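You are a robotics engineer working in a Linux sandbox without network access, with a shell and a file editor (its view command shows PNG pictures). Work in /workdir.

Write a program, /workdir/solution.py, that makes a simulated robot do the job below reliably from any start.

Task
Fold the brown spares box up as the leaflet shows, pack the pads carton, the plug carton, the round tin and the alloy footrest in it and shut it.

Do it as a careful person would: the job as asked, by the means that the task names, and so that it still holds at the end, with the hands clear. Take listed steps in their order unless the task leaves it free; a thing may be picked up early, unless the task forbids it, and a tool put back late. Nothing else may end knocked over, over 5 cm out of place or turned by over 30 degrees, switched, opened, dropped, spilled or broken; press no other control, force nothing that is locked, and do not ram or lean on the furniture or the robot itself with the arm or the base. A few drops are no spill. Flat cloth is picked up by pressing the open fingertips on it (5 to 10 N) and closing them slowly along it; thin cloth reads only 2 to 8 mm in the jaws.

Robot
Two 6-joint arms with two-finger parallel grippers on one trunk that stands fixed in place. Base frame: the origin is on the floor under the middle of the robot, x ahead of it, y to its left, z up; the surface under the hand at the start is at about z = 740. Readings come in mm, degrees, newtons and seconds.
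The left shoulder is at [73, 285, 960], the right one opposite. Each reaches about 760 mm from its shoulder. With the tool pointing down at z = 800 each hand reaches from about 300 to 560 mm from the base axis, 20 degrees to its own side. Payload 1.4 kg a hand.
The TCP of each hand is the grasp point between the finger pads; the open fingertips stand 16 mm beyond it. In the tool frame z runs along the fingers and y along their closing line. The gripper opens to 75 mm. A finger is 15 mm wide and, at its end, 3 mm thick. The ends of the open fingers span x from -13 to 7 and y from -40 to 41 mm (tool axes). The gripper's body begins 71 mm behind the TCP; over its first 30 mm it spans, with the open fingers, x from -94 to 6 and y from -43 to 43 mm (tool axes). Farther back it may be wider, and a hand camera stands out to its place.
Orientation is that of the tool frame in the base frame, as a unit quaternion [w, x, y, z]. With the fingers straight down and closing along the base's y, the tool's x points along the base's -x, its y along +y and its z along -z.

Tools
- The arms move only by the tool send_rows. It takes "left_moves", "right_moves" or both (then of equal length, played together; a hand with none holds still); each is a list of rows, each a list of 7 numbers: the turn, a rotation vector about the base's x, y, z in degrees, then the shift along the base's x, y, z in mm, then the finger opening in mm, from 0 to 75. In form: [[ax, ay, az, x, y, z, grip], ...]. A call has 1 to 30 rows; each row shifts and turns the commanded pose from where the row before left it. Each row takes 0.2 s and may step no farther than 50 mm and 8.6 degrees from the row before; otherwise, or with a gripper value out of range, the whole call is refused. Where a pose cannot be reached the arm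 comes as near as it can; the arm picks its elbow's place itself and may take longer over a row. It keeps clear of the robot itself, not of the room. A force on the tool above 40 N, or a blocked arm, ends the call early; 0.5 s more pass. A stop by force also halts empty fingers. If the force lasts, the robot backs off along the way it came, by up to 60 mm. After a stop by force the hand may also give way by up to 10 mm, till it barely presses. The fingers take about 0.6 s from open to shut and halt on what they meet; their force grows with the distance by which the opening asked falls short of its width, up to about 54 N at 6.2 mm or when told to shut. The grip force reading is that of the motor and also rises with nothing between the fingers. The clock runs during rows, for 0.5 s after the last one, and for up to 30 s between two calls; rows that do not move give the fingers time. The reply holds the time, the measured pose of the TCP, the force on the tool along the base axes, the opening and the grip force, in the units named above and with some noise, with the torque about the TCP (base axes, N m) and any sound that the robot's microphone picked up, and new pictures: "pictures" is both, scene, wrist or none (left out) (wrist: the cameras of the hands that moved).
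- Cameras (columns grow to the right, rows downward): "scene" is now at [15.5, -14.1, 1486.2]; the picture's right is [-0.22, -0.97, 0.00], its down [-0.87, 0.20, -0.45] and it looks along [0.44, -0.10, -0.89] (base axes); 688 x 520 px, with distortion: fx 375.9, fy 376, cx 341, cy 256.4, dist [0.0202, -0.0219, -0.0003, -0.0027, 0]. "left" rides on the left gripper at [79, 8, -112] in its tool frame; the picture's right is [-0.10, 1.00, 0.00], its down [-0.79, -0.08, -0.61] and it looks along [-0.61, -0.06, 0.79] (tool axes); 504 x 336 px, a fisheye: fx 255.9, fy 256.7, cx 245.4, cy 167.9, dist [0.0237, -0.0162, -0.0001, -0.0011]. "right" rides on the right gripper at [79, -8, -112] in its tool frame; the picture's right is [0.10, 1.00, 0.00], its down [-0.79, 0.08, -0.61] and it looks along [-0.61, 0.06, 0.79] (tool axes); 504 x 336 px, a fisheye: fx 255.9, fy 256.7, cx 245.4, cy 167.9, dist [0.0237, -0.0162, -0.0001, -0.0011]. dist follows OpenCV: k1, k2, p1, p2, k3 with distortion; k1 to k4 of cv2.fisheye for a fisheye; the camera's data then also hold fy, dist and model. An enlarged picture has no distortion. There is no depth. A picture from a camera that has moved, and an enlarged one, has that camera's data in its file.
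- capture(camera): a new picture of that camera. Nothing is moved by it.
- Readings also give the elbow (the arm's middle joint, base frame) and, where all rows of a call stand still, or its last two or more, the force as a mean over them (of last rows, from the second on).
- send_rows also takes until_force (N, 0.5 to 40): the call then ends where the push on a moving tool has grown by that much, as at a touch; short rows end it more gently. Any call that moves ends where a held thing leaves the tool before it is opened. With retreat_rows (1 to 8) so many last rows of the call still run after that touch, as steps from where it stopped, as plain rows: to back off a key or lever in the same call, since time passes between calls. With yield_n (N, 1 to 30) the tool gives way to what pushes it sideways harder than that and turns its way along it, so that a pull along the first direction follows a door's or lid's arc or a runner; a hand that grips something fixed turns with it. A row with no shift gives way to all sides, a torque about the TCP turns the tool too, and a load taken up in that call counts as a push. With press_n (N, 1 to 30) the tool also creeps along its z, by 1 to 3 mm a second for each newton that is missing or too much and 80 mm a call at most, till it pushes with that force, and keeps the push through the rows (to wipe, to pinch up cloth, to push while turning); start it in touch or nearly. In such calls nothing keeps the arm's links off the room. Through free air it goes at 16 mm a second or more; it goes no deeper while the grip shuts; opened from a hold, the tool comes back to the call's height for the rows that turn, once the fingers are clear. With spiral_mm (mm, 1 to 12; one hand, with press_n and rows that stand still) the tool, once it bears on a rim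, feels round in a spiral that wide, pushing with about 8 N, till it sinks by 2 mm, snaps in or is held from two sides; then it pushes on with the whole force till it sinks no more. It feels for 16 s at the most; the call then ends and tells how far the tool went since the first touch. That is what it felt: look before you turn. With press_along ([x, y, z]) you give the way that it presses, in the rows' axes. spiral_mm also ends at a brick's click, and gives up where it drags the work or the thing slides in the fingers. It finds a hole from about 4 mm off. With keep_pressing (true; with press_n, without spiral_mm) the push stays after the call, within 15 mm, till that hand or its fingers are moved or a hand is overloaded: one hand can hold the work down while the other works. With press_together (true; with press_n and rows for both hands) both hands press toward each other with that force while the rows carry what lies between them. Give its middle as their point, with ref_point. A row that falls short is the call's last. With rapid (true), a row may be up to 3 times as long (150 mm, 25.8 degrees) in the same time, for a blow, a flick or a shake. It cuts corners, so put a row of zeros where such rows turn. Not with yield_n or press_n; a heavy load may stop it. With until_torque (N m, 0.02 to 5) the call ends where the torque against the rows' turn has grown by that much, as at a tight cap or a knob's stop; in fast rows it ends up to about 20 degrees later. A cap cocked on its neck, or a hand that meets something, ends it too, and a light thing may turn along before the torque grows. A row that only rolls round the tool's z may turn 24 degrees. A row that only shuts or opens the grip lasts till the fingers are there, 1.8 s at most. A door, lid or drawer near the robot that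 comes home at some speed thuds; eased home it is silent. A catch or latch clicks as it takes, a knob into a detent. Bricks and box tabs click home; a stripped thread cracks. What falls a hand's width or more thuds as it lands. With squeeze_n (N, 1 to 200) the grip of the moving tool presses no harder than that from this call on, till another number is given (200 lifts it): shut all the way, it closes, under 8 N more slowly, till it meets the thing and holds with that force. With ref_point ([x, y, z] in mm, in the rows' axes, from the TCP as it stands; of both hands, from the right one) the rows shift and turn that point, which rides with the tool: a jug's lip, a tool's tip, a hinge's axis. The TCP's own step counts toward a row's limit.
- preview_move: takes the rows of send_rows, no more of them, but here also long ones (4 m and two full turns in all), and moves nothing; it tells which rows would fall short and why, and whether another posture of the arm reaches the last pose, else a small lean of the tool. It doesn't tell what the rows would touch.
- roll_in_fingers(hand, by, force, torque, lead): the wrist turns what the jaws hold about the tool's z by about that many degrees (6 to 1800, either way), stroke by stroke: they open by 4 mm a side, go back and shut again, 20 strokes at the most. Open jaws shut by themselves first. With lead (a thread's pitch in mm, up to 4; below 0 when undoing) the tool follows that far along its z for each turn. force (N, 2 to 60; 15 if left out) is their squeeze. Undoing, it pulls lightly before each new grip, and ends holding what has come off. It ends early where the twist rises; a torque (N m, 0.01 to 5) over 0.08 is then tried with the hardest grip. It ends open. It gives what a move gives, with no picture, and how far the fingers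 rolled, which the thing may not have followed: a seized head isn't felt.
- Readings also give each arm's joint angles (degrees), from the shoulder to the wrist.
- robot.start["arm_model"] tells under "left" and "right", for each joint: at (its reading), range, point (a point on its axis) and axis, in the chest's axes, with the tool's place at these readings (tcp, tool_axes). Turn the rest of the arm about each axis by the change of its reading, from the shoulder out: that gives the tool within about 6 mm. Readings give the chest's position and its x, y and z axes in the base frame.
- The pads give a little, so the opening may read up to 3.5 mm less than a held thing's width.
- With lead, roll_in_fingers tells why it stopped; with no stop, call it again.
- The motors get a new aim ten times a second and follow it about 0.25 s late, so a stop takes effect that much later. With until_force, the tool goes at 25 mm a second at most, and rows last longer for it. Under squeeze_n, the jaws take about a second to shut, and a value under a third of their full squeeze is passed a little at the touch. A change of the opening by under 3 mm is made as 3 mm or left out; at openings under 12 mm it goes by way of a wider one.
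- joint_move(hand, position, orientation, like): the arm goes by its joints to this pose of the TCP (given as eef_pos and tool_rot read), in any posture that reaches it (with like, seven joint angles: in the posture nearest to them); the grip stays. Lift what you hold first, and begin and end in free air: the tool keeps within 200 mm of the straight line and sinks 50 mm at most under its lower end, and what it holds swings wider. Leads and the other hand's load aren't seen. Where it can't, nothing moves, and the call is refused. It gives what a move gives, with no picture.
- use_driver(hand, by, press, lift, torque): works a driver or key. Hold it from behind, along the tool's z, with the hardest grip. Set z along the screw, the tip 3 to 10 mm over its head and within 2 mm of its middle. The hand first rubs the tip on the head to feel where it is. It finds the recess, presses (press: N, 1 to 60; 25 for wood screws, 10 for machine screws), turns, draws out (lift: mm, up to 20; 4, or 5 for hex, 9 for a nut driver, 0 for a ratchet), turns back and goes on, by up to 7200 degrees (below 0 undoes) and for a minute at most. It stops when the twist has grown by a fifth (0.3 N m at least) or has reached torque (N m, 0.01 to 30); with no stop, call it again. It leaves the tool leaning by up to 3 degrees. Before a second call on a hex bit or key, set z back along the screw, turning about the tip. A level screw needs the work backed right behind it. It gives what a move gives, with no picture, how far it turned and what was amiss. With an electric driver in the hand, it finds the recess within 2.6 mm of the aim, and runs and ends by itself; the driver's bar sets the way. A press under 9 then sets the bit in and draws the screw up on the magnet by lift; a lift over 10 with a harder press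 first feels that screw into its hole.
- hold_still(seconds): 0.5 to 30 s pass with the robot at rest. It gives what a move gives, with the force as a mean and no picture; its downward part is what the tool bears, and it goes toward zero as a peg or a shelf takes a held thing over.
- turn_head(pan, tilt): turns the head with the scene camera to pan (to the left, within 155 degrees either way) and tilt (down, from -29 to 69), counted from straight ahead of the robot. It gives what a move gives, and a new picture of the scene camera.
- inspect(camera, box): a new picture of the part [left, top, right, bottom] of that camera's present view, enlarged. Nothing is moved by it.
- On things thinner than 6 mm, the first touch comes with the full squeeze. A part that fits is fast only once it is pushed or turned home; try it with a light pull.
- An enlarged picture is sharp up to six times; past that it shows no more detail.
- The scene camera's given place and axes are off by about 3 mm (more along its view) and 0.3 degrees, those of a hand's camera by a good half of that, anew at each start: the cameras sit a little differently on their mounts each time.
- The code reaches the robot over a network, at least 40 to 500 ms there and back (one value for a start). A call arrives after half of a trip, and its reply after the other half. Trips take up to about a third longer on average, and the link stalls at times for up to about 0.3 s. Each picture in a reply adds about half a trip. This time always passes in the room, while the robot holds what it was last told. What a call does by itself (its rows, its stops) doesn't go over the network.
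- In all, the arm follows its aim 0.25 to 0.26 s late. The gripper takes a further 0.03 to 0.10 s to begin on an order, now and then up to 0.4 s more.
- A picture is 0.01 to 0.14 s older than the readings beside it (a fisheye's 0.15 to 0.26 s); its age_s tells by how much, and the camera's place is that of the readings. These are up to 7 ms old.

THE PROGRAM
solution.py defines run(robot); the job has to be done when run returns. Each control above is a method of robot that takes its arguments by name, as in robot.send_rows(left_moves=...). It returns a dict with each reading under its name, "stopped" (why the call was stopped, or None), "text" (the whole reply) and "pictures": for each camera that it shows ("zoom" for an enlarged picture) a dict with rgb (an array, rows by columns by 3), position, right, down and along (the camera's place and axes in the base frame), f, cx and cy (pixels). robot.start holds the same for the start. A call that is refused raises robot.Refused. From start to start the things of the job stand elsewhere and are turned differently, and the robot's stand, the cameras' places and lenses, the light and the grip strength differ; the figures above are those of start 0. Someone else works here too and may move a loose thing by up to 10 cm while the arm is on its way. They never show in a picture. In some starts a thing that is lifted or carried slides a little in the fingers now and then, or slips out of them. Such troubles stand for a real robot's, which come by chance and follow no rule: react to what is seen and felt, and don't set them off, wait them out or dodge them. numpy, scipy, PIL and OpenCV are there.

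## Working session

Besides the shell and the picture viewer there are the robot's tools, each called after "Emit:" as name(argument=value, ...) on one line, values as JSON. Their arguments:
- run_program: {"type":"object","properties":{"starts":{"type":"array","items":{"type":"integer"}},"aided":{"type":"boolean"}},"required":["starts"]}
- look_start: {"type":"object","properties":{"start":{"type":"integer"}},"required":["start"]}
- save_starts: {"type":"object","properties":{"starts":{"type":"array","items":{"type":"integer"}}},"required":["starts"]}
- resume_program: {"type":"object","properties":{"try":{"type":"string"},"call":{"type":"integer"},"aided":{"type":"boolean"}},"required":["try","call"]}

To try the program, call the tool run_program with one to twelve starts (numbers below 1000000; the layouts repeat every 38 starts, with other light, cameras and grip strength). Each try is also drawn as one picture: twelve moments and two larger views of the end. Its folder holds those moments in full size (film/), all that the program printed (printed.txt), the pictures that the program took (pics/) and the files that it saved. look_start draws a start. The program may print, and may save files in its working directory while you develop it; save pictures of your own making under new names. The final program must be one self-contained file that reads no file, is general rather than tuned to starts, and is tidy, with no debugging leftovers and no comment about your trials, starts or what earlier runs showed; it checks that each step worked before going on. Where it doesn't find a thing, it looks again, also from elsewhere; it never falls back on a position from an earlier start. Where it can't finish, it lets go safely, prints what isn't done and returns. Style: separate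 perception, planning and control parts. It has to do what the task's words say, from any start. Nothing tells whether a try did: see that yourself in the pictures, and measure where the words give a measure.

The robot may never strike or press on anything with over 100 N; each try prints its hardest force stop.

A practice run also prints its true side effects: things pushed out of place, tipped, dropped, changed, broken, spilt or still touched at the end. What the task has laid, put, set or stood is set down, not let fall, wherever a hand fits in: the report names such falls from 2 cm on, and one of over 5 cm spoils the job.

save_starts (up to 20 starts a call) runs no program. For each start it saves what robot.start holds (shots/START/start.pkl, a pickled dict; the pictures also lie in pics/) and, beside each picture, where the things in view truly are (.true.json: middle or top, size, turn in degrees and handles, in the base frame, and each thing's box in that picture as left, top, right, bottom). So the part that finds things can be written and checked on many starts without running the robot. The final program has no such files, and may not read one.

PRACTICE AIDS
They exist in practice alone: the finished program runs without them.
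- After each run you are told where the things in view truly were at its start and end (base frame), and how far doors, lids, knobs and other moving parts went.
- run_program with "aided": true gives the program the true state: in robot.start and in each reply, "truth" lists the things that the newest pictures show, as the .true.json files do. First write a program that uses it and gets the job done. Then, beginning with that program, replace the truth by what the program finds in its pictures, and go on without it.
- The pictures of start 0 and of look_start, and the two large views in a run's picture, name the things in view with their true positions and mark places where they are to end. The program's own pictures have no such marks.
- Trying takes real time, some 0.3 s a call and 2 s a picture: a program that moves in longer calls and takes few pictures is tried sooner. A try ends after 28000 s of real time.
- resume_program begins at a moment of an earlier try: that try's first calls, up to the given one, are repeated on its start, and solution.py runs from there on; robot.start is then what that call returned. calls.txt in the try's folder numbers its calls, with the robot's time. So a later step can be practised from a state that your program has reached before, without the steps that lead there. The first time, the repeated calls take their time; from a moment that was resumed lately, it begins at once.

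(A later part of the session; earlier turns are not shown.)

View /workdir/tmp/o.png

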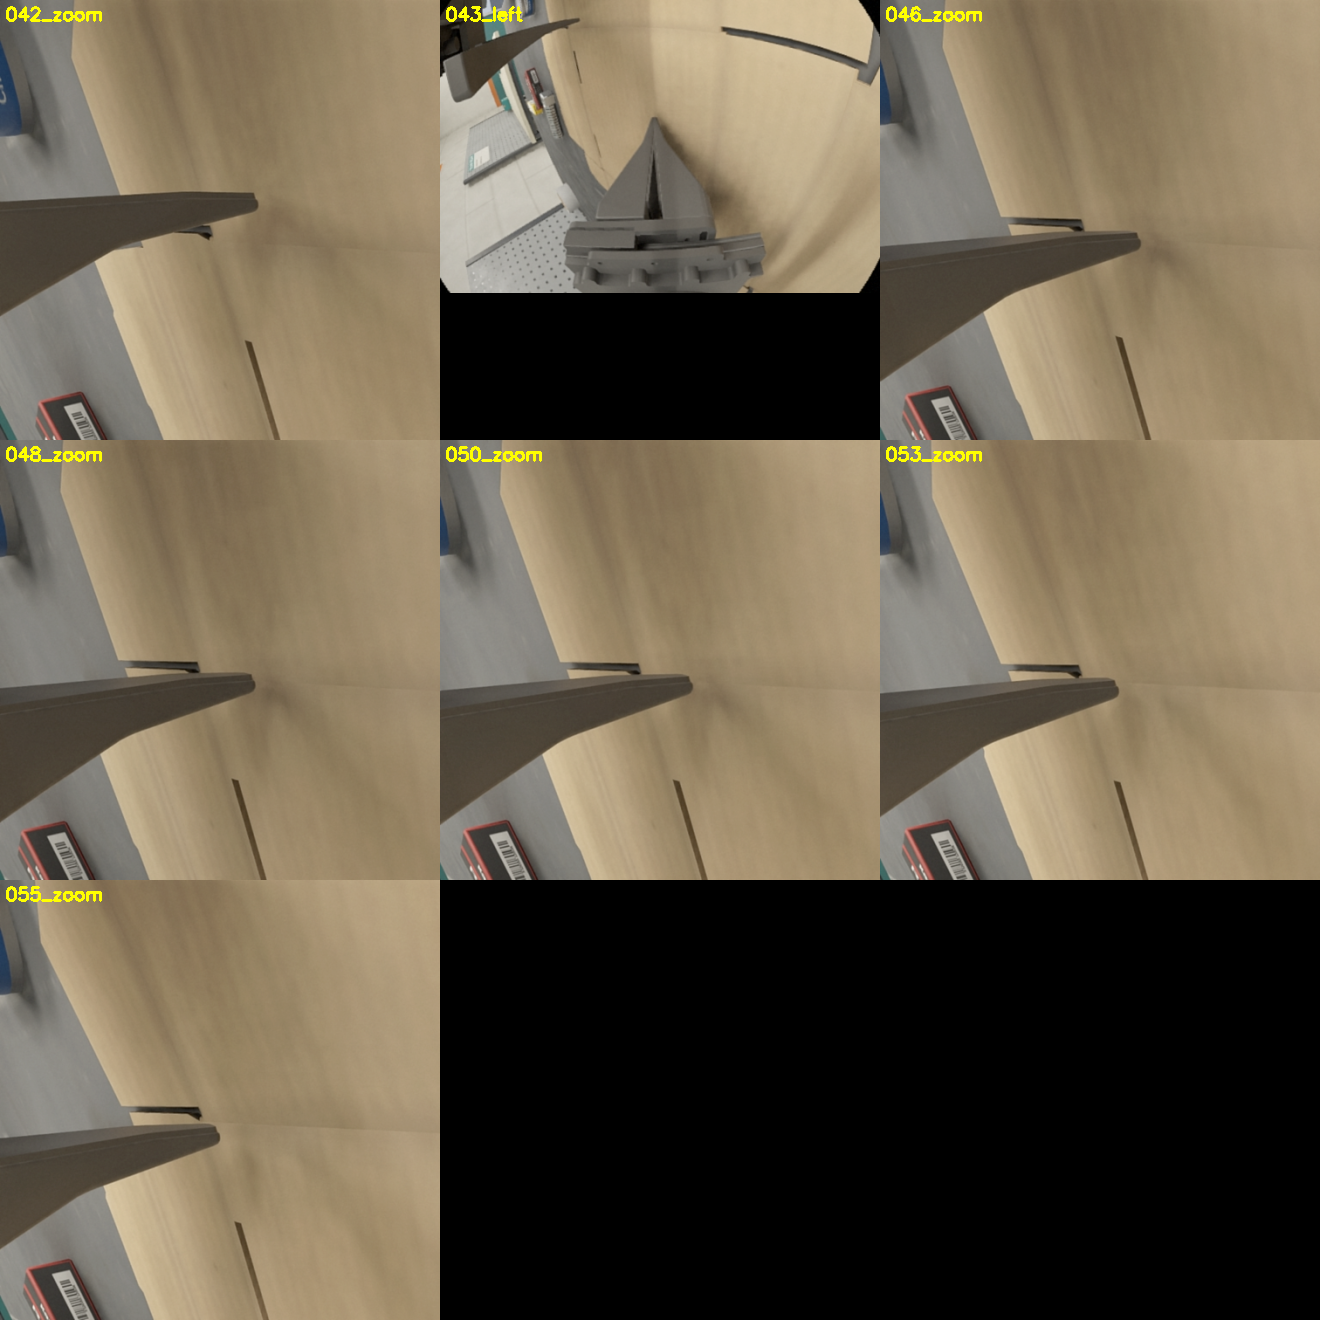

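```bash
cd /workdir && ls && wc -l lib/*.py exp/*.py && cat lib/a_geom.py
```

```text
__pycache__
exp
lib
pics
runs
shots
solution.py
start0
tmp
  256 lib/a_geom.py
   93 lib/b_model.py
  200 lib/c_vision.py
  248 lib/d_control.py
  102 lib/e_eyes.py
  102 lib/f_plan.py
  119 lib/g_hands.py
   36 exp/cal.py
   40 exp/cal2.py
   82 exp/common.py
   29 exp/e1.py
   33 exp/e2.py
   44 exp/e3.py
   61 exp/e4.py
   18 exp/e5.py
   15 exp/e6.py
   21 exp/e7.py
   20 exp/e8.py
   14 exp/e9.py
 1533 total
import cv2
import numpy as np
from scipy.linalg import block_diag
from scipy.optimize import nnls
from scipy.spatial import ConvexHull
from scipy.spatial.transform import Rotation

# ======================================================================
# Geometry: frames, arm kinematics, cameras (mm and degrees throughout)
# ======================================================================

TABLE_Z = 740.0
X, Y, Z = np.eye(3)


def vec(*values):
    return np.array(values, float)


def unit(v):
    return np.asarray(v, float) / np.linalg.norm(v)


def wrap(angle):
    return (angle + 180.0) % 360.0 - 180.0


def sind(angle):
    return np.sin(np.radians(angle))


def cosd(angle):
    return np.cos(np.radians(angle))


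def turn(axis, angle=1.0):
    """Rotation matrix of the rotation vector axis * angle."""
    return cv2.Rodrigues(np.radians(np.asarray(axis, float) * angle))[0]


def rotvec(matrix):
    return Rotation.from_matrix(matrix).as_rotvec(degrees=True)


def frame(rot=None, pos=(0, 0, 0)):
    pose = np.eye(4)
    if rot is not None:
        pose[:3, :3] = rot
    pose[:3, 3] = pos
    return pose


def inverse(pose):
    return frame(pose[:3, :3].T, -pose[:3, :3].T @ pose[:3, 3])


def apply(pose, points):
    return np.asarray(points, float) @ pose[:3, :3].T + pose[:3, 3]


def about(point, axis, angle):
    """The rigid motion that turns about a line."""
    rot = turn(axis, angle)
    return frame(rot, np.asarray(point, float) - rot @ np.asarray(point, float))


def blend(a, b, share):
    rot = turn(rotvec(b[:3, :3] @ a[:3, :3].T), share) @ a[:3, :3]
    return frame(rot, a[:3, 3] + share * (b[:3, 3] - a[:3, 3]))


def distance(a, b):
    """Shift and turn between two poses."""
    return np.linalg.norm(b[:3, 3] - a[:3, 3]), np.linalg.norm(rotvec(b[:3, :3] @ a[:3, :3].T))


class Kinematics:
    """Closed-form model of one arm, built from the robot's own description."""

    JOINTS = (0, 1, 3, 4, 5, 6)
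    HOME = vec(0, 0, 90, 0, 90, 0)

    def __init__(self, model, chest):
        points = [vec(*model["point"][j]) + chest for j in self.JOINTS]
        axes = [unit(model["axis"][j]) for j in self.JOINTS]
        tool = frame(np.array(model["tool_axes"], float).T, vec(*model["tcp"]) + chest)
        for n, j in enumerate(self.JOINTS):
            motion = about(points[n], axes[n], self.HOME[n] - model["at"][j])
            for k in range(n + 1, 6):
                points[k], axes[k] = apply(motion, points[k]), motion[:3, :3] @ axes[k]
            tool = motion @ tool
        self.points, self.axes = np.array(points), np.round(axes)
        self.tool = frame(np.round(tool[:3, :3]), tool[:3, 3])
        self.limits = np.array([model["range"][j] for j in self.JOINTS], float)
        self.base = self.points[0]
        self.wrist = vec(self.points[4][0], self.base[1], self.points[5][2])
        self.wrist_in_tool = apply(inverse(self.tool), self.wrist)

    def links(self, q):
        motions, motion = [], np.eye(4)
        for point, axis, angle in zip(self.points, self.axes, q - self.HOME):
            motion = motion @ about(point, axis, angle)
            motions.append(motion)
        return motions

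    def forward(self, q):
        return self.links(q)[-1] @ self.tool

    def jacobian(self, q):
        """Tool shift (mm) and turn (degrees) per degree of each joint."""
        motions = self.links(q)
        tcp = (motions[-1] @ self.tool)[:3, 3]
        columns = []
        for motion, point, axis in zip(motions, self.points, self.axes):
            axis = motion[:3, :3] @ axis
            columns.append(np.r_[np.radians(np.cross(axis, tcp - apply(motion, point))), axis])
        return np.array(columns).T

    def solve(self, pose):
        """Elbow-up joint angles for a tool pose, and the margin to the nearest limit (below 0: out of reach)."""
        wrist = apply(pose, self.wrist_in_tool) - self.base
        yaw = np.degrees(np.arctan2(wrist[1], wrist[0]))
        rot = turn(Z, -yaw) @ pose[:3, :3]
        side = np.degrees(np.arcsin(np.clip(rot[1, 2], -1, 1)))
        pitch = wrap(np.degrees(np.arctan2(-rot[2, 2], rot[0, 2])) - 45) + 45
        roll = (turn(Y, pitch) @ turn(Z, side)).T @ rot @ self.tool[:3, :3].T
        roll = np.degrees(np.arctan2(roll[2, 1], roll[1, 1]))
        shoulder = self.points[1] - self.base
        upper, fore = self.points[2] - self.points[1], self.points[3] - self.points[2]
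        link = self.wrist[0] - self.points[3][0]
        out = np.hypot(wrist[0], wrist[1]) - link * cosd(pitch) - shoulder[0]
        up = wrist[2] + link * sind(pitch) - shoulder[2]
        a, b, c = upper[2], np.hypot(fore[0], fore[2]), np.hypot(out, up)
        reach = min(c, a + b - 1e-3)
        bend = np.degrees(np.arccos(np.clip((reach ** 2 - a * a - b * b) / (2 * a * b), -1, 1)))
        q2 = np.degrees(np.arctan2(out, up) - np.arctan2(b * sind(bend), a + b * cosd(bend)))
        q3 = bend + np.degrees(np.arctan2(fore[2], fore[0]))
        q = vec(yaw * self.axes[0][2], q2, q3, wrap(pitch - q2 - q3 + 90),
                90 + side * self.axes[4][2], roll * self.axes[5][0])
        margin = min((q - self.limits[:, 0]).min(), (self.limits[:, 1] - q).min(), (a + b - c) / 2)
        return q, margin


class View:
    """A picture with its camera; pose is the camera's frame (right, down, along) in the world."""

    def __init__(self, data):
        self.rgb = np.asarray(data["rgb"])
        axes = np.array([data["right"], data["down"], data["along"]], float).T
        self.given = frame(Rotation.from_matrix(axes).as_matrix(), data["position"])
        self.pose = self.given
        self.focal = vec(data["f"], data.get("fy", data["f"]))
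        self.centre = vec(data["cx"], data["cy"])
        self.model = data.get("model")
        self.dist = np.asarray(data.get("dist", np.zeros(5)), float)
        self.size = vec(self.rgb.shape[1], self.rgb.shape[0])

    def project(self, points, pose=None):
        local = apply(inverse(self.pose if pose is None else pose), points)
        x, y, z = local[..., 0], local[..., 1], local[..., 2]
        k = self.dist
        if self.model == "fisheye":
            radius = np.maximum(np.hypot(x, y), 1e-9)
            t = np.arctan2(radius, z)
            t2 = np.minimum(t, 1.4) ** 2
            scale = t * (1 + t2 * (k[0] + t2 * (k[1] + t2 * (k[2] + t2 * k[3])))) / radius
            a, b = x * scale, y * scale
        else:
            z = np.maximum(z, 1.0)
            a, b = x / z, y / z
            r2 = np.minimum(a * a + b * b, 2.5)
            gain = 1 + r2 * (k[0] + r2 * (k[1] + r2 * k[4]))
            a, b = (a * gain + 2 * k[2] * a * b + k[3] * (r2 + 2 * a * a),
                    b * gain + k[2] * (r2 + 2 * b * b) + 2 * k[3] * a * b)
        return np.stack([a, b], -1) * self.focal + self.centre

    def rays(self, pixels):
        """Unit directions in the world of the given pixels."""
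        flat = ((np.asarray(pixels, float) - self.centre) / self.focal).reshape(-1, 1, 2)
        if self.model == "fisheye":
            flat = cv2.fisheye.undistortPoints(flat, np.eye(3), self.dist[:4])
        else:
            flat = cv2.undistortPoints(flat, np.eye(3), self.dist)
        rays = np.c_[flat.reshape(-1, 2), np.ones(len(flat))] @ self.pose[:3, :3].T
        return rays / np.linalg.norm(rays, axis=1, keepdims=True)

    def inside(self, pixels, border=0):
        ok = np.all((pixels >= border) & (pixels <= self.size - 1 - border), axis=-1)
        if self.model == "fisheye":
            ok &= np.linalg.norm((pixels - self.centre) / self.focal, axis=-1) < 1.03
        return ok

    def sample(self, image, pixels):
        pixels = np.asarray(pixels, np.float32)
        shape = pixels.shape[:-1]
        grid = pixels.reshape(-1, shape[-1], 2)
        values = cv2.remap(image, grid[..., 0].copy(), grid[..., 1].copy(), cv2.INTER_LINEAR,
                           borderMode=cv2.BORDER_REPLICATE)
        return values.reshape(shape + image.shape[2:])


def corners(xs, ys, zs):
    return [(x, y, z) for x in xs for y in ys for z in zs]


def hand_parts(opening):
    """The hand as convex point sets in the tool frame: two fingers, body, wrist, camera."""
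    fingers = []
    for s in (-1, 1):
        inner = s * opening / 2
        fingers.append(corners((-3, 6), (inner, inner + 3 * s), (16,))
                       + corners((-60, 8), (inner, inner + 22 * s), (-55,))
                       + corners((-92, 8), (inner, inner + 22 * s), (-71,)))
    return [np.array(part, float) for part in fingers + [
        corners((-94, 8), (-52, 52), (-66, -101)),
        corners((-78, -10), (-34, 34), (-101, -200)),
        corners((68, 100), (-22, 22), (-106, -138)) + corners((-12,), (-8, 8), (-112, -130))]]


def gap(a, b):
    """Distance between two convex point sets; 0 if they overlap."""
    points = (a[:, None] - b[None]).reshape(-1, 3)
    weights = nnls(np.vstack([points.T, np.full(len(points), 1e4)]), vec(0, 0, 0, 1e4), maxiter=2000)[0]
    return np.linalg.norm(weights @ points)


def clearance(these, those, enough=60.0):
    """Least distance between two lists of convex point sets, up to enough."""
    for a in these:
        for b in those:
            if np.maximum(a.min(0) - b.max(0), b.min(0) - a.max(0)).max() < enough:
                enough = min(enough, gap(a, b))
    return enough


def hidden_by(hulls, points, eye, margin):
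    """Which points lie behind any of the convex point sets, as seen from the eye."""
    hidden = np.zeros(len(points), bool)
    for hull in hulls:
        planes = ConvexHull(hull).equations
        start = planes[:, :3] @ eye + planes[:, 3] - margin
        rate = (points - eye) @ planes[:, :3].T
        share = -start / np.where(np.abs(rate) < 1e-9, 1e-9, rate)
        enter = np.where(rate < 0, share, 0).max(1)
        leave = np.where(rate >= 0, share, 1).min(1)
        hidden |= enter < np.minimum(leave, 1)
    return hidden


def arm_parts(kin, q):
    """Upper arm, forearm and wrist motors as convex point sets in the world."""
    motions, p = kin.links(q), kin.points
    parts = ((1, p[1], corners((-38, 38), (-42, 42), (-30, 300))),
             (2, p[2], corners((-35,), (-42, 42), (-35, 95)) + corners((280,), (-38, 38), (25, 95))),
             (3, p[3], corners((-35, 105), (-38, 38), (-35, 90))))
    return [apply(motions[link], origin + np.array(points, float)) for link, origin, points in parts]
```

```bash
cd /workdir && cat lib/b_model.py lib/d_control.py
```

```text
# ======================================================================
# The blank. Box frame: origin under the floor's middle, y towards the lid
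# ======================================================================

CARD = 2.8


class Panel:
    """A rigid panel of the flat blank; a positive fold lifts it off the bench."""

    def __init__(self, parent, outline, outward=(0, 0), offset=0.0, creases=()):
        self.parent = parent
        self.outline = np.array(outline, float)
        self.outward = vec(*outward, 0)
        self.hinge = self.outward * offset + Z * CARD / 2
        self.axis = np.cross(self.outward, Z)
        self.depth = (self.outline @ self.outward[:2]).max() - offset
        self.creases = creases


def symmetric(half):
    return list(half) + [(-x, y) for x, y in reversed(half)]


def make_panels():
    """Each outline's last edge is its own crease; creases lists the edges that join other panels."""
    panels = {
        "floor": Panel(None, symmetric([(91.5, -86.6), (91.5, 86.6)]), creases=(0, 1, 2)),
        "front": Panel("floor", symmetric([(91.5, -86.6), (91.5, -89.5), (93.2, -95), (93.2, -139.7)]),
                       (0, -1), 86.6, (3,)),
        "top": Panel("front", symmetric([(89.2, -139.7), (89.0, -146.4)]), (0, -1), 139.7, (1,)),
        "inner": Panel("top", symmetric([(89.0, -146.4), (86.6, -197.3), (68.8, -197.3), (66.8, -200.2),
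                                         (35.2, -200.2), (33.2, -197.3)]), (0, -1), 146.4),
        "back": Panel("floor", symmetric([(91.5, 86.6), (91.5, 139.6)]), (0, 1), 86.6, (1,)),
        "lid": Panel("back", symmetric([(87.4, 139.6), (87.4, 145.7), (87.4, 294.5), (87.4, 302.0)]),
                     (0, 1), 139.6, (1, 3, 5)),
        "flap": Panel("lid", symmetric([(82.3, 302.0), (70.8, 346.0)]), (0, 1), 302.0),
    }
    for name, s in (("near", -1), ("far", 1)):
        panels[name] = Panel("floor", [(s * 91.5, -83.3), (s * 144.4, -83.3), (s * 144.4, 83.3), (s * 91.5, 83.3)],
                             (s, 0), 91.5, (0, 2))
        for end, e in (("front", -1), ("back", 1)):
            ear = [(94.6, 83.3), (94.6, 142.8), (132.5, 142.8), (142.3, 123.4), (142.3, 83.3)]
            panels[name + "_" + end] = Panel(name, [(s * x, e * y) for x, y in ear], (0, e), 83.3)
        wing = [(87.4, 145.7), (96, 147.5), (106, 154), (114.5, 163.5), (122.5, 176.5), (132, 195), (132, 276),
                (87.4, 294.5)]
        panels[name + "_wing"] = Panel("lid", [(s * x, y) for x, y in wing], (s, 0), 87.4)
    return panels


PANELS = make_panels()
SLOTS = [np.array([(s * 32.7, -77.5), (s * 69, -77.5), (s * 69, -82.2), (s * 32.7, -82.2)], float) for s in (-1, 1)]


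class Box:
    """Where the blank lies (x, y, yaw) and how far each crease is folded."""

    def __init__(self, x, y, yaw, **folds):
        self.state = dict({name: 0.0 for name in PANELS}, x=x, y=y, yaw=yaw, z=0.0, roll=0.0, pitch=0.0)
        self.state.update(folds)

    def changed(self, **values):
        return Box(**dict(self.state, **values))

    def __getitem__(self, key):
        return self.state[key]

    @property
    def pose(self):
        s = self.state
        return frame(turn(Z, s["yaw"]) @ turn(vec(s["roll"], s["pitch"], 0)), (s["x"], s["y"], TABLE_Z + s["z"]))

    def frames(self):
        """For each panel the motion from the flat blank's coordinates into the world."""
        frames = {}
        for name, panel in PANELS.items():
            if panel.parent is None:
                frames[name] = self.pose
            else:
                frames[name] = frames[panel.parent] @ about(panel.hinge, panel.axis, self.state[name])
        return frames

    def slabs(self, names=PANELS):
        """The panels as convex point sets in the world."""
        frames = self.frames()
        return [apply(frames[n], [(x, y, z) for x, y in PANELS[n].outline for z in (0, CARD)]) for n in names]


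def carried(name):
    """A panel and all those that hang on it."""
    return [name] + [n for child, panel in PANELS.items() if panel.parent == name for n in carried(child)]


# ======================================================================
# Control: the two arms
# ======================================================================

STIFFNESS = vec(80, 80, 80, 22, 15, 15)
FRICTION_LAG = vec(0.33, 1.1, 0.8, 0.7, 0.55, 0.55)
WRIST_DELAY = vec(0, 0, 0, 0.17, 0.16, 0.13)
LINK_FLEX = 0.11
ROW_TIME = 0.2
STAND_FRONT = 232.0


class Failure(Exception):
    """A step cannot be done or did not work."""


class PoseError:
    """Learns how the true tool pose differs from the one read: joint offsets, sag, play, and the seat of base and hand."""

    SPREADS = np.r_[[1.5] * 6, 0.01, 0.08, 0.12, 0.25, 0.4, 0.2, [0.05] * 6, [2.5] * 3, [0.25] * 3, [6.0] * 3,
                    0.4, 0.6, 0.3]
    TYPICAL = np.r_[[0.0] * 6, 0, 0.03, 0.1, 0.35, 0.4, 0, -0.14, -0.03, 0, 0, -0.13, -0.1, [0.0] * 9, 0, -1.1, 0]
    MASSES = ((1, 1, vec(0, 0, 132), 1.5), (2, 2, vec(122, 0, 55), 1.0), (3, 3, vec(50, 0, 20), 0.5),
              (4, 4, vec(0, 0, -40), 0.4), (5, 4, vec(80, 0, -50), 0.7))

    def __init__(self, kin):
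        self.kin = kin
        self.mean, self.cov = self.TYPICAL.copy(), np.diag(self.SPREADS ** 2)

    def gravity(self, q):
        motions, torques = self.kin.links(q), np.zeros(6)
        for link, origin, offset, mass in self.MASSES:
            centre = apply(motions[link], self.kin.points[origin] + offset)
            for j in range(link + 1):
                axis, arm = motions[j][:3, :3] @ self.kin.axes[j], centre - apply(motions[j], self.kin.points[j])
                torques[j] += (axis[1] * arm[0] - axis[0] * arm[1]) * 9.81e-3 * mass
        return torques

    def basis(self, q, heading):
        jac, tool = self.kin.jacobian(q), self.kin.forward(q)
        swing = np.radians(np.cross(np.eye(3), tool[:3, 3] - self.kin.base)).T
        return np.c_[jac, jac * self.gravity(q), jac * heading, np.kron(np.eye(2), tool[:3, :3]),
                     np.block([[np.eye(3), swing], [np.zeros((3, 3)), np.eye(3)]])]

    def true_pose(self, q, heading):
        """The joints' share of the error is applied exactly, the seats' share to first order."""
        m = self.mean
        tool = self.kin.forward(q + m[:6] + m[6:12] * self.gravity(q) + m[12:18] * heading)
        return frame(pos=m[24:27]) @ about(self.kin.base, m[27:30], 1.0) @ tool @ frame(turn(m[21:24]), m[18:21])

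    def spreads(self, q):
        basis = self.basis(q, np.zeros(6))
        variance = np.diag(basis @ self.cov @ basis.T)
        return np.sqrt(variance[:3].max()) + 1.0, np.sqrt(variance[3:].max()) + 0.3

    def learn(self, q, heading, seen, cov, centre, doubt):
        """seen: the tool's pose as a picture of the box gives it; doubt: covariance of the box's x, y and yaw.
        Returns the box's share of the miss, and the doubt that is left."""
        expected, size = self.true_pose(q, heading), len(self.mean)
        miss = np.r_[seen[:3, 3] - expected[:3, 3], rotvec(seen[:3, :3] @ expected[:3, :3].T)]
        swing = np.r_[np.radians(np.cross(Z, seen[:3, 3] - centre)), Z]
        basis = np.c_[self.basis(q, heading), -np.eye(6)[:, :2], -swing]
        prior = block_diag(self.cov, doubt)
        noise = cov + np.diag([0.6 ** 2] * 3 + [0.12 ** 2] * 3)
        gain = prior @ basis.T @ np.linalg.inv(basis @ prior @ basis.T + noise)
        step, left = gain @ miss, prior - gain @ basis @ prior
        self.mean, self.cov, self.miss = self.mean + step[:size], left[:size, :size], miss
        return step[size:], left[size:, size:]


def read_pose(reply, name):
    w, x, y, z = reply[name + "_tool_rot"]
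    return frame(Rotation.from_quat([x, y, z, w]).as_matrix(), reply[name + "_eef_pos"])


class Arm:
    """One arm's state: what it was told (aim), what it is meant to reach (goal) and where it truly is (pose)."""

    def __init__(self, name, start):
        self.name, self.side = name, 1 if name == "left" else -1
        self.kin = Kinematics(start["arm_model"][name], vec(*start["chest position"]))
        self.error = PoseError(self.kin)
        self.mount = inverse(read_pose(start, name)) @ View(start["pictures"][name]).given
        self.heading, self.trim = np.zeros((2, 6))
        self.q = self.kin.solve(read_pose(start, name))[0]
        self.read(start)
        self.grip = float(np.clip(self.opening, 0, 75))
        self.forget_aim()

    def read(self, reply):
        q = self.kin.solve(read_pose(reply, self.name))[0]
        self.heading = np.clip(self.heading + (q - self.q) / 0.4, -1, 1)
        self.q, self.opening = q, reply[self.name + "_opening"]
        self.force = vec(*reply[self.name + "_ft_force"])

    def forget_aim(self):
        """After a stop the robot holds the pose that it has reached."""
        self.aim, self.goal_q, self.goal = self.kin.forward(self.q), self.q, self.pose
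        self.lead, self.push = np.zeros((2, 6))

    @property
    def pose(self):
        return self.error.true_pose(self.q, self.heading)

    def point(self, at):
        """Where a point of the tool truly is, with the links bent by the present push."""
        return apply(self.error.true_pose(self.q - LINK_FLEX * self.give(self.q, self.push), self.heading), at)

    def joints_for(self, pose):
        """The readings at which the tool truly has this pose."""
        wanted = pose
        for _ in range(3):
            q, margin = self.kin.solve(wanted)
            wanted = pose @ inverse(self.error.true_pose(q, np.zeros(6))) @ self.kin.forward(q)
        return self.kin.solve(wanted)

    def margin(self, pose):
        """Above 0 if the arm reaches the pose without meeting a joint's limit or the robot's stand."""
        q, margin = self.joints_for(pose)
        wrist = apply(self.kin.forward(q), (-44, 0, -60))
        return min(margin, (wrist[0] - STAND_FRONT) / 2) if wrist[2] < 960 else margin

    def hulls(self, pose, opening):
        """Hand and arm as convex point sets, with the tool at this pose."""
        return [apply(pose, part) for part in hand_parts(opening)] + arm_parts(self.kin, self.kin.solve(pose)[0])

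    def give(self, q, push):
        """By how many degrees the joints yield while the tool exerts this force (N) and torque (N m)."""
        jac = self.kin.jacobian(q)
        return np.degrees((np.degrees(jac[:3].T @ push[:3]) / 1000 + jac[3:].T @ push[3:]) / STIFFNESS)

    def sample(self, steps, speed):
        """Joint angles, opening and push for each row along straight legs between the waypoints."""
        samples, pose, grip, push = [], self.goal, self.grip, self.push
        for step in steps:
            shift, angle = distance(pose, step.pose)
            target = grip if step.grip is None else step.grip
            count = int(np.ceil(max(shift / (ROW_TIME * speed), angle / min(6.0, 0.06 * speed), abs(target - grip) / 25,
                                    np.linalg.norm((step.push - push)[:3]) / 4, step.wait / ROW_TIME, 0.5) - 1e-6))
            for share in np.arange(1, count + 1) / count:
                q, margin = self.joints_for(blend(pose, step.pose, share))
                if margin < -1:
                    raise Failure("the %s arm cannot reach %s" % (self.name, np.round(step.pose[:3, 3])))
                samples.append((q, grip + (target - grip) * share, push + (step.push - push) * share))
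            pose, grip, push = step.pose, target, step.push
        return samples

    def swing(self, poses, grip, speed):
        """Samples that go from pose to pose by the joints."""
        samples, q = [], self.goal_q
        for pose in poses:
            target, margin = self.joints_for(pose)
            if margin < -1:
                raise Failure("the %s arm cannot reach %s" % (self.name, np.round(pose[:3, 3])))
            shift, angle = distance(self.kin.forward(q), self.kin.forward(target))
            count = int(max(shift / (ROW_TIME * speed), angle / 7, np.abs(target - q).max() / 7)) + 1
            samples += [(q + (target - q) * share, grip, np.zeros(6)) for share in np.arange(1, count + 1) / count]
            q = target
        return samples

    def rows(self, samples):
        """The samples as rows, led ahead by the friction's lag, the wrist's delay and the yield under the push."""
        rows, samples = [], samples + samples[-1:]
        for n, (q, self.grip, self.push) in enumerate(samples):
            rate = (samples[min(n + 1, len(samples) - 1)][0] - self.goal_q) / (2 * ROW_TIME)
            self.lead = np.clip(self.lead + (q - self.goal_q) / 0.15, -1, 1)
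            self.goal_q = q
            command = q + FRICTION_LAG * self.lead + WRIST_DELAY * rate + self.trim
            command += (1 + LINK_FLEX) * self.give(q, self.push)
            aim = self.kin.forward(np.clip(command, *self.kin.limits.T))
            row = np.r_[rotvec(aim[:3, :3] @ self.aim[:3, :3].T), aim[:3, 3] - self.aim[:3, 3]]
            row /= max(1.0, np.linalg.norm(row[:3]) / 8.55, np.linalg.norm(row[3:]) / 49.5)
            self.aim = frame(turn(row[:3]) @ self.aim[:3, :3], self.aim[:3, 3] + row[3:])
            rows.append([*map(float, row), float(np.clip(self.grip, 0, 75))])
        self.goal = self.error.true_pose(self.goal_q, np.zeros(6))
        return rows


class Step:
    """A waypoint: true tool pose, finger opening (None: unchanged), the force that the tool's point at pushes with
    (or force and torque about the TCP), and the least time for the leg."""

    def __init__(self, pose, grip=None, push=(0, 0, 0), at=(0, 0, 16), wait=0.0):
        self.pose, self.grip, self.wait = pose, grip, wait
        self.push = push if len(push) == 6 else np.r_[push, np.cross(pose[:3, :3] @ at, push) / 1000]


class Rig:
    """Sends paths to the robot and keeps both arms' state."""

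    def __init__(self, robot):
        self.robot = robot
        self.left, self.right = Arm("left", robot.start), Arm("right", robot.start)
        self.arms = (self.left, self.right)
        self.reply = robot.start

    def other(self, arm):
        return self.right if arm is self.left else self.left

    def take(self, reply):
        self.reply = reply
        for arm in self.arms:
            if arm.name + "_eef_pos" in reply:
                arm.read(reply)
        return reply

    def move(self, arm, *steps, **options):
        return self.move_both({arm: steps}, **options)

    def move_both(self, paths, speed=150.0, free=False, **options):
        """Follow the waypoints at speed mm a second; free: they end in free air, where the miss trims the joints.
        Returns why the robot stopped early, or None."""
        return self.play({arm: arm.sample([s if isinstance(s, Step) else Step(s) for s in steps], speed)
                          for arm, steps in paths.items()}, free, **options)

    def play(self, plans, free=False, **options):
        length = max(len(samples) for samples in plans.values())
        for part in np.array_split(np.arange(length), int(np.ceil(length / 29))):
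            moves = {arm.name + "_moves": arm.rows([samples[min(n, len(samples) - 1)] for n in part])
                     for arm, samples in plans.items()}
            reply = self.take(self.robot.send_rows(**moves, **options))
            if reply["stopped"]:
                for arm in self.arms:
                    arm.forget_aim()
                return reply["stopped"]
            if "out of reach" in reply["text"]:
                log("OUT OF REACH", [v for k, v in reply.items() if "out of reach" in k])  # dev
                return self.hold_measured(plans)
        for arm in plans if free else ():
            arm.trim = np.clip(arm.trim + 0.3 * np.clip(arm.goal_q - arm.q, -0.8, 0.8), -1.0, 1.0)
        return None

    def hold_measured(self, arms):
        """After a call that fell short the aim is not known: set it anew a little above the present pose."""
        for arm in arms:
            pose = frame(pos=Z * 15) @ arm.kin.forward(arm.q)
            x, y, z, w = Rotation.from_matrix(pose[:3, :3]).as_quat()
            try:
                self.take(self.robot.joint_move(hand=arm.name, position=pose[:3, 3].tolist(), orientation=[w, x, y, z],
                                                like=list(self.reply[arm.name + "_joint angles"])))
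            except self.robot.Refused as refusal:
                log("REFUSED", refusal)  # dev
                pose = arm.kin.forward(arm.q)
            arm.forget_aim()
            arm.aim = pose
        return "out of reach"
```

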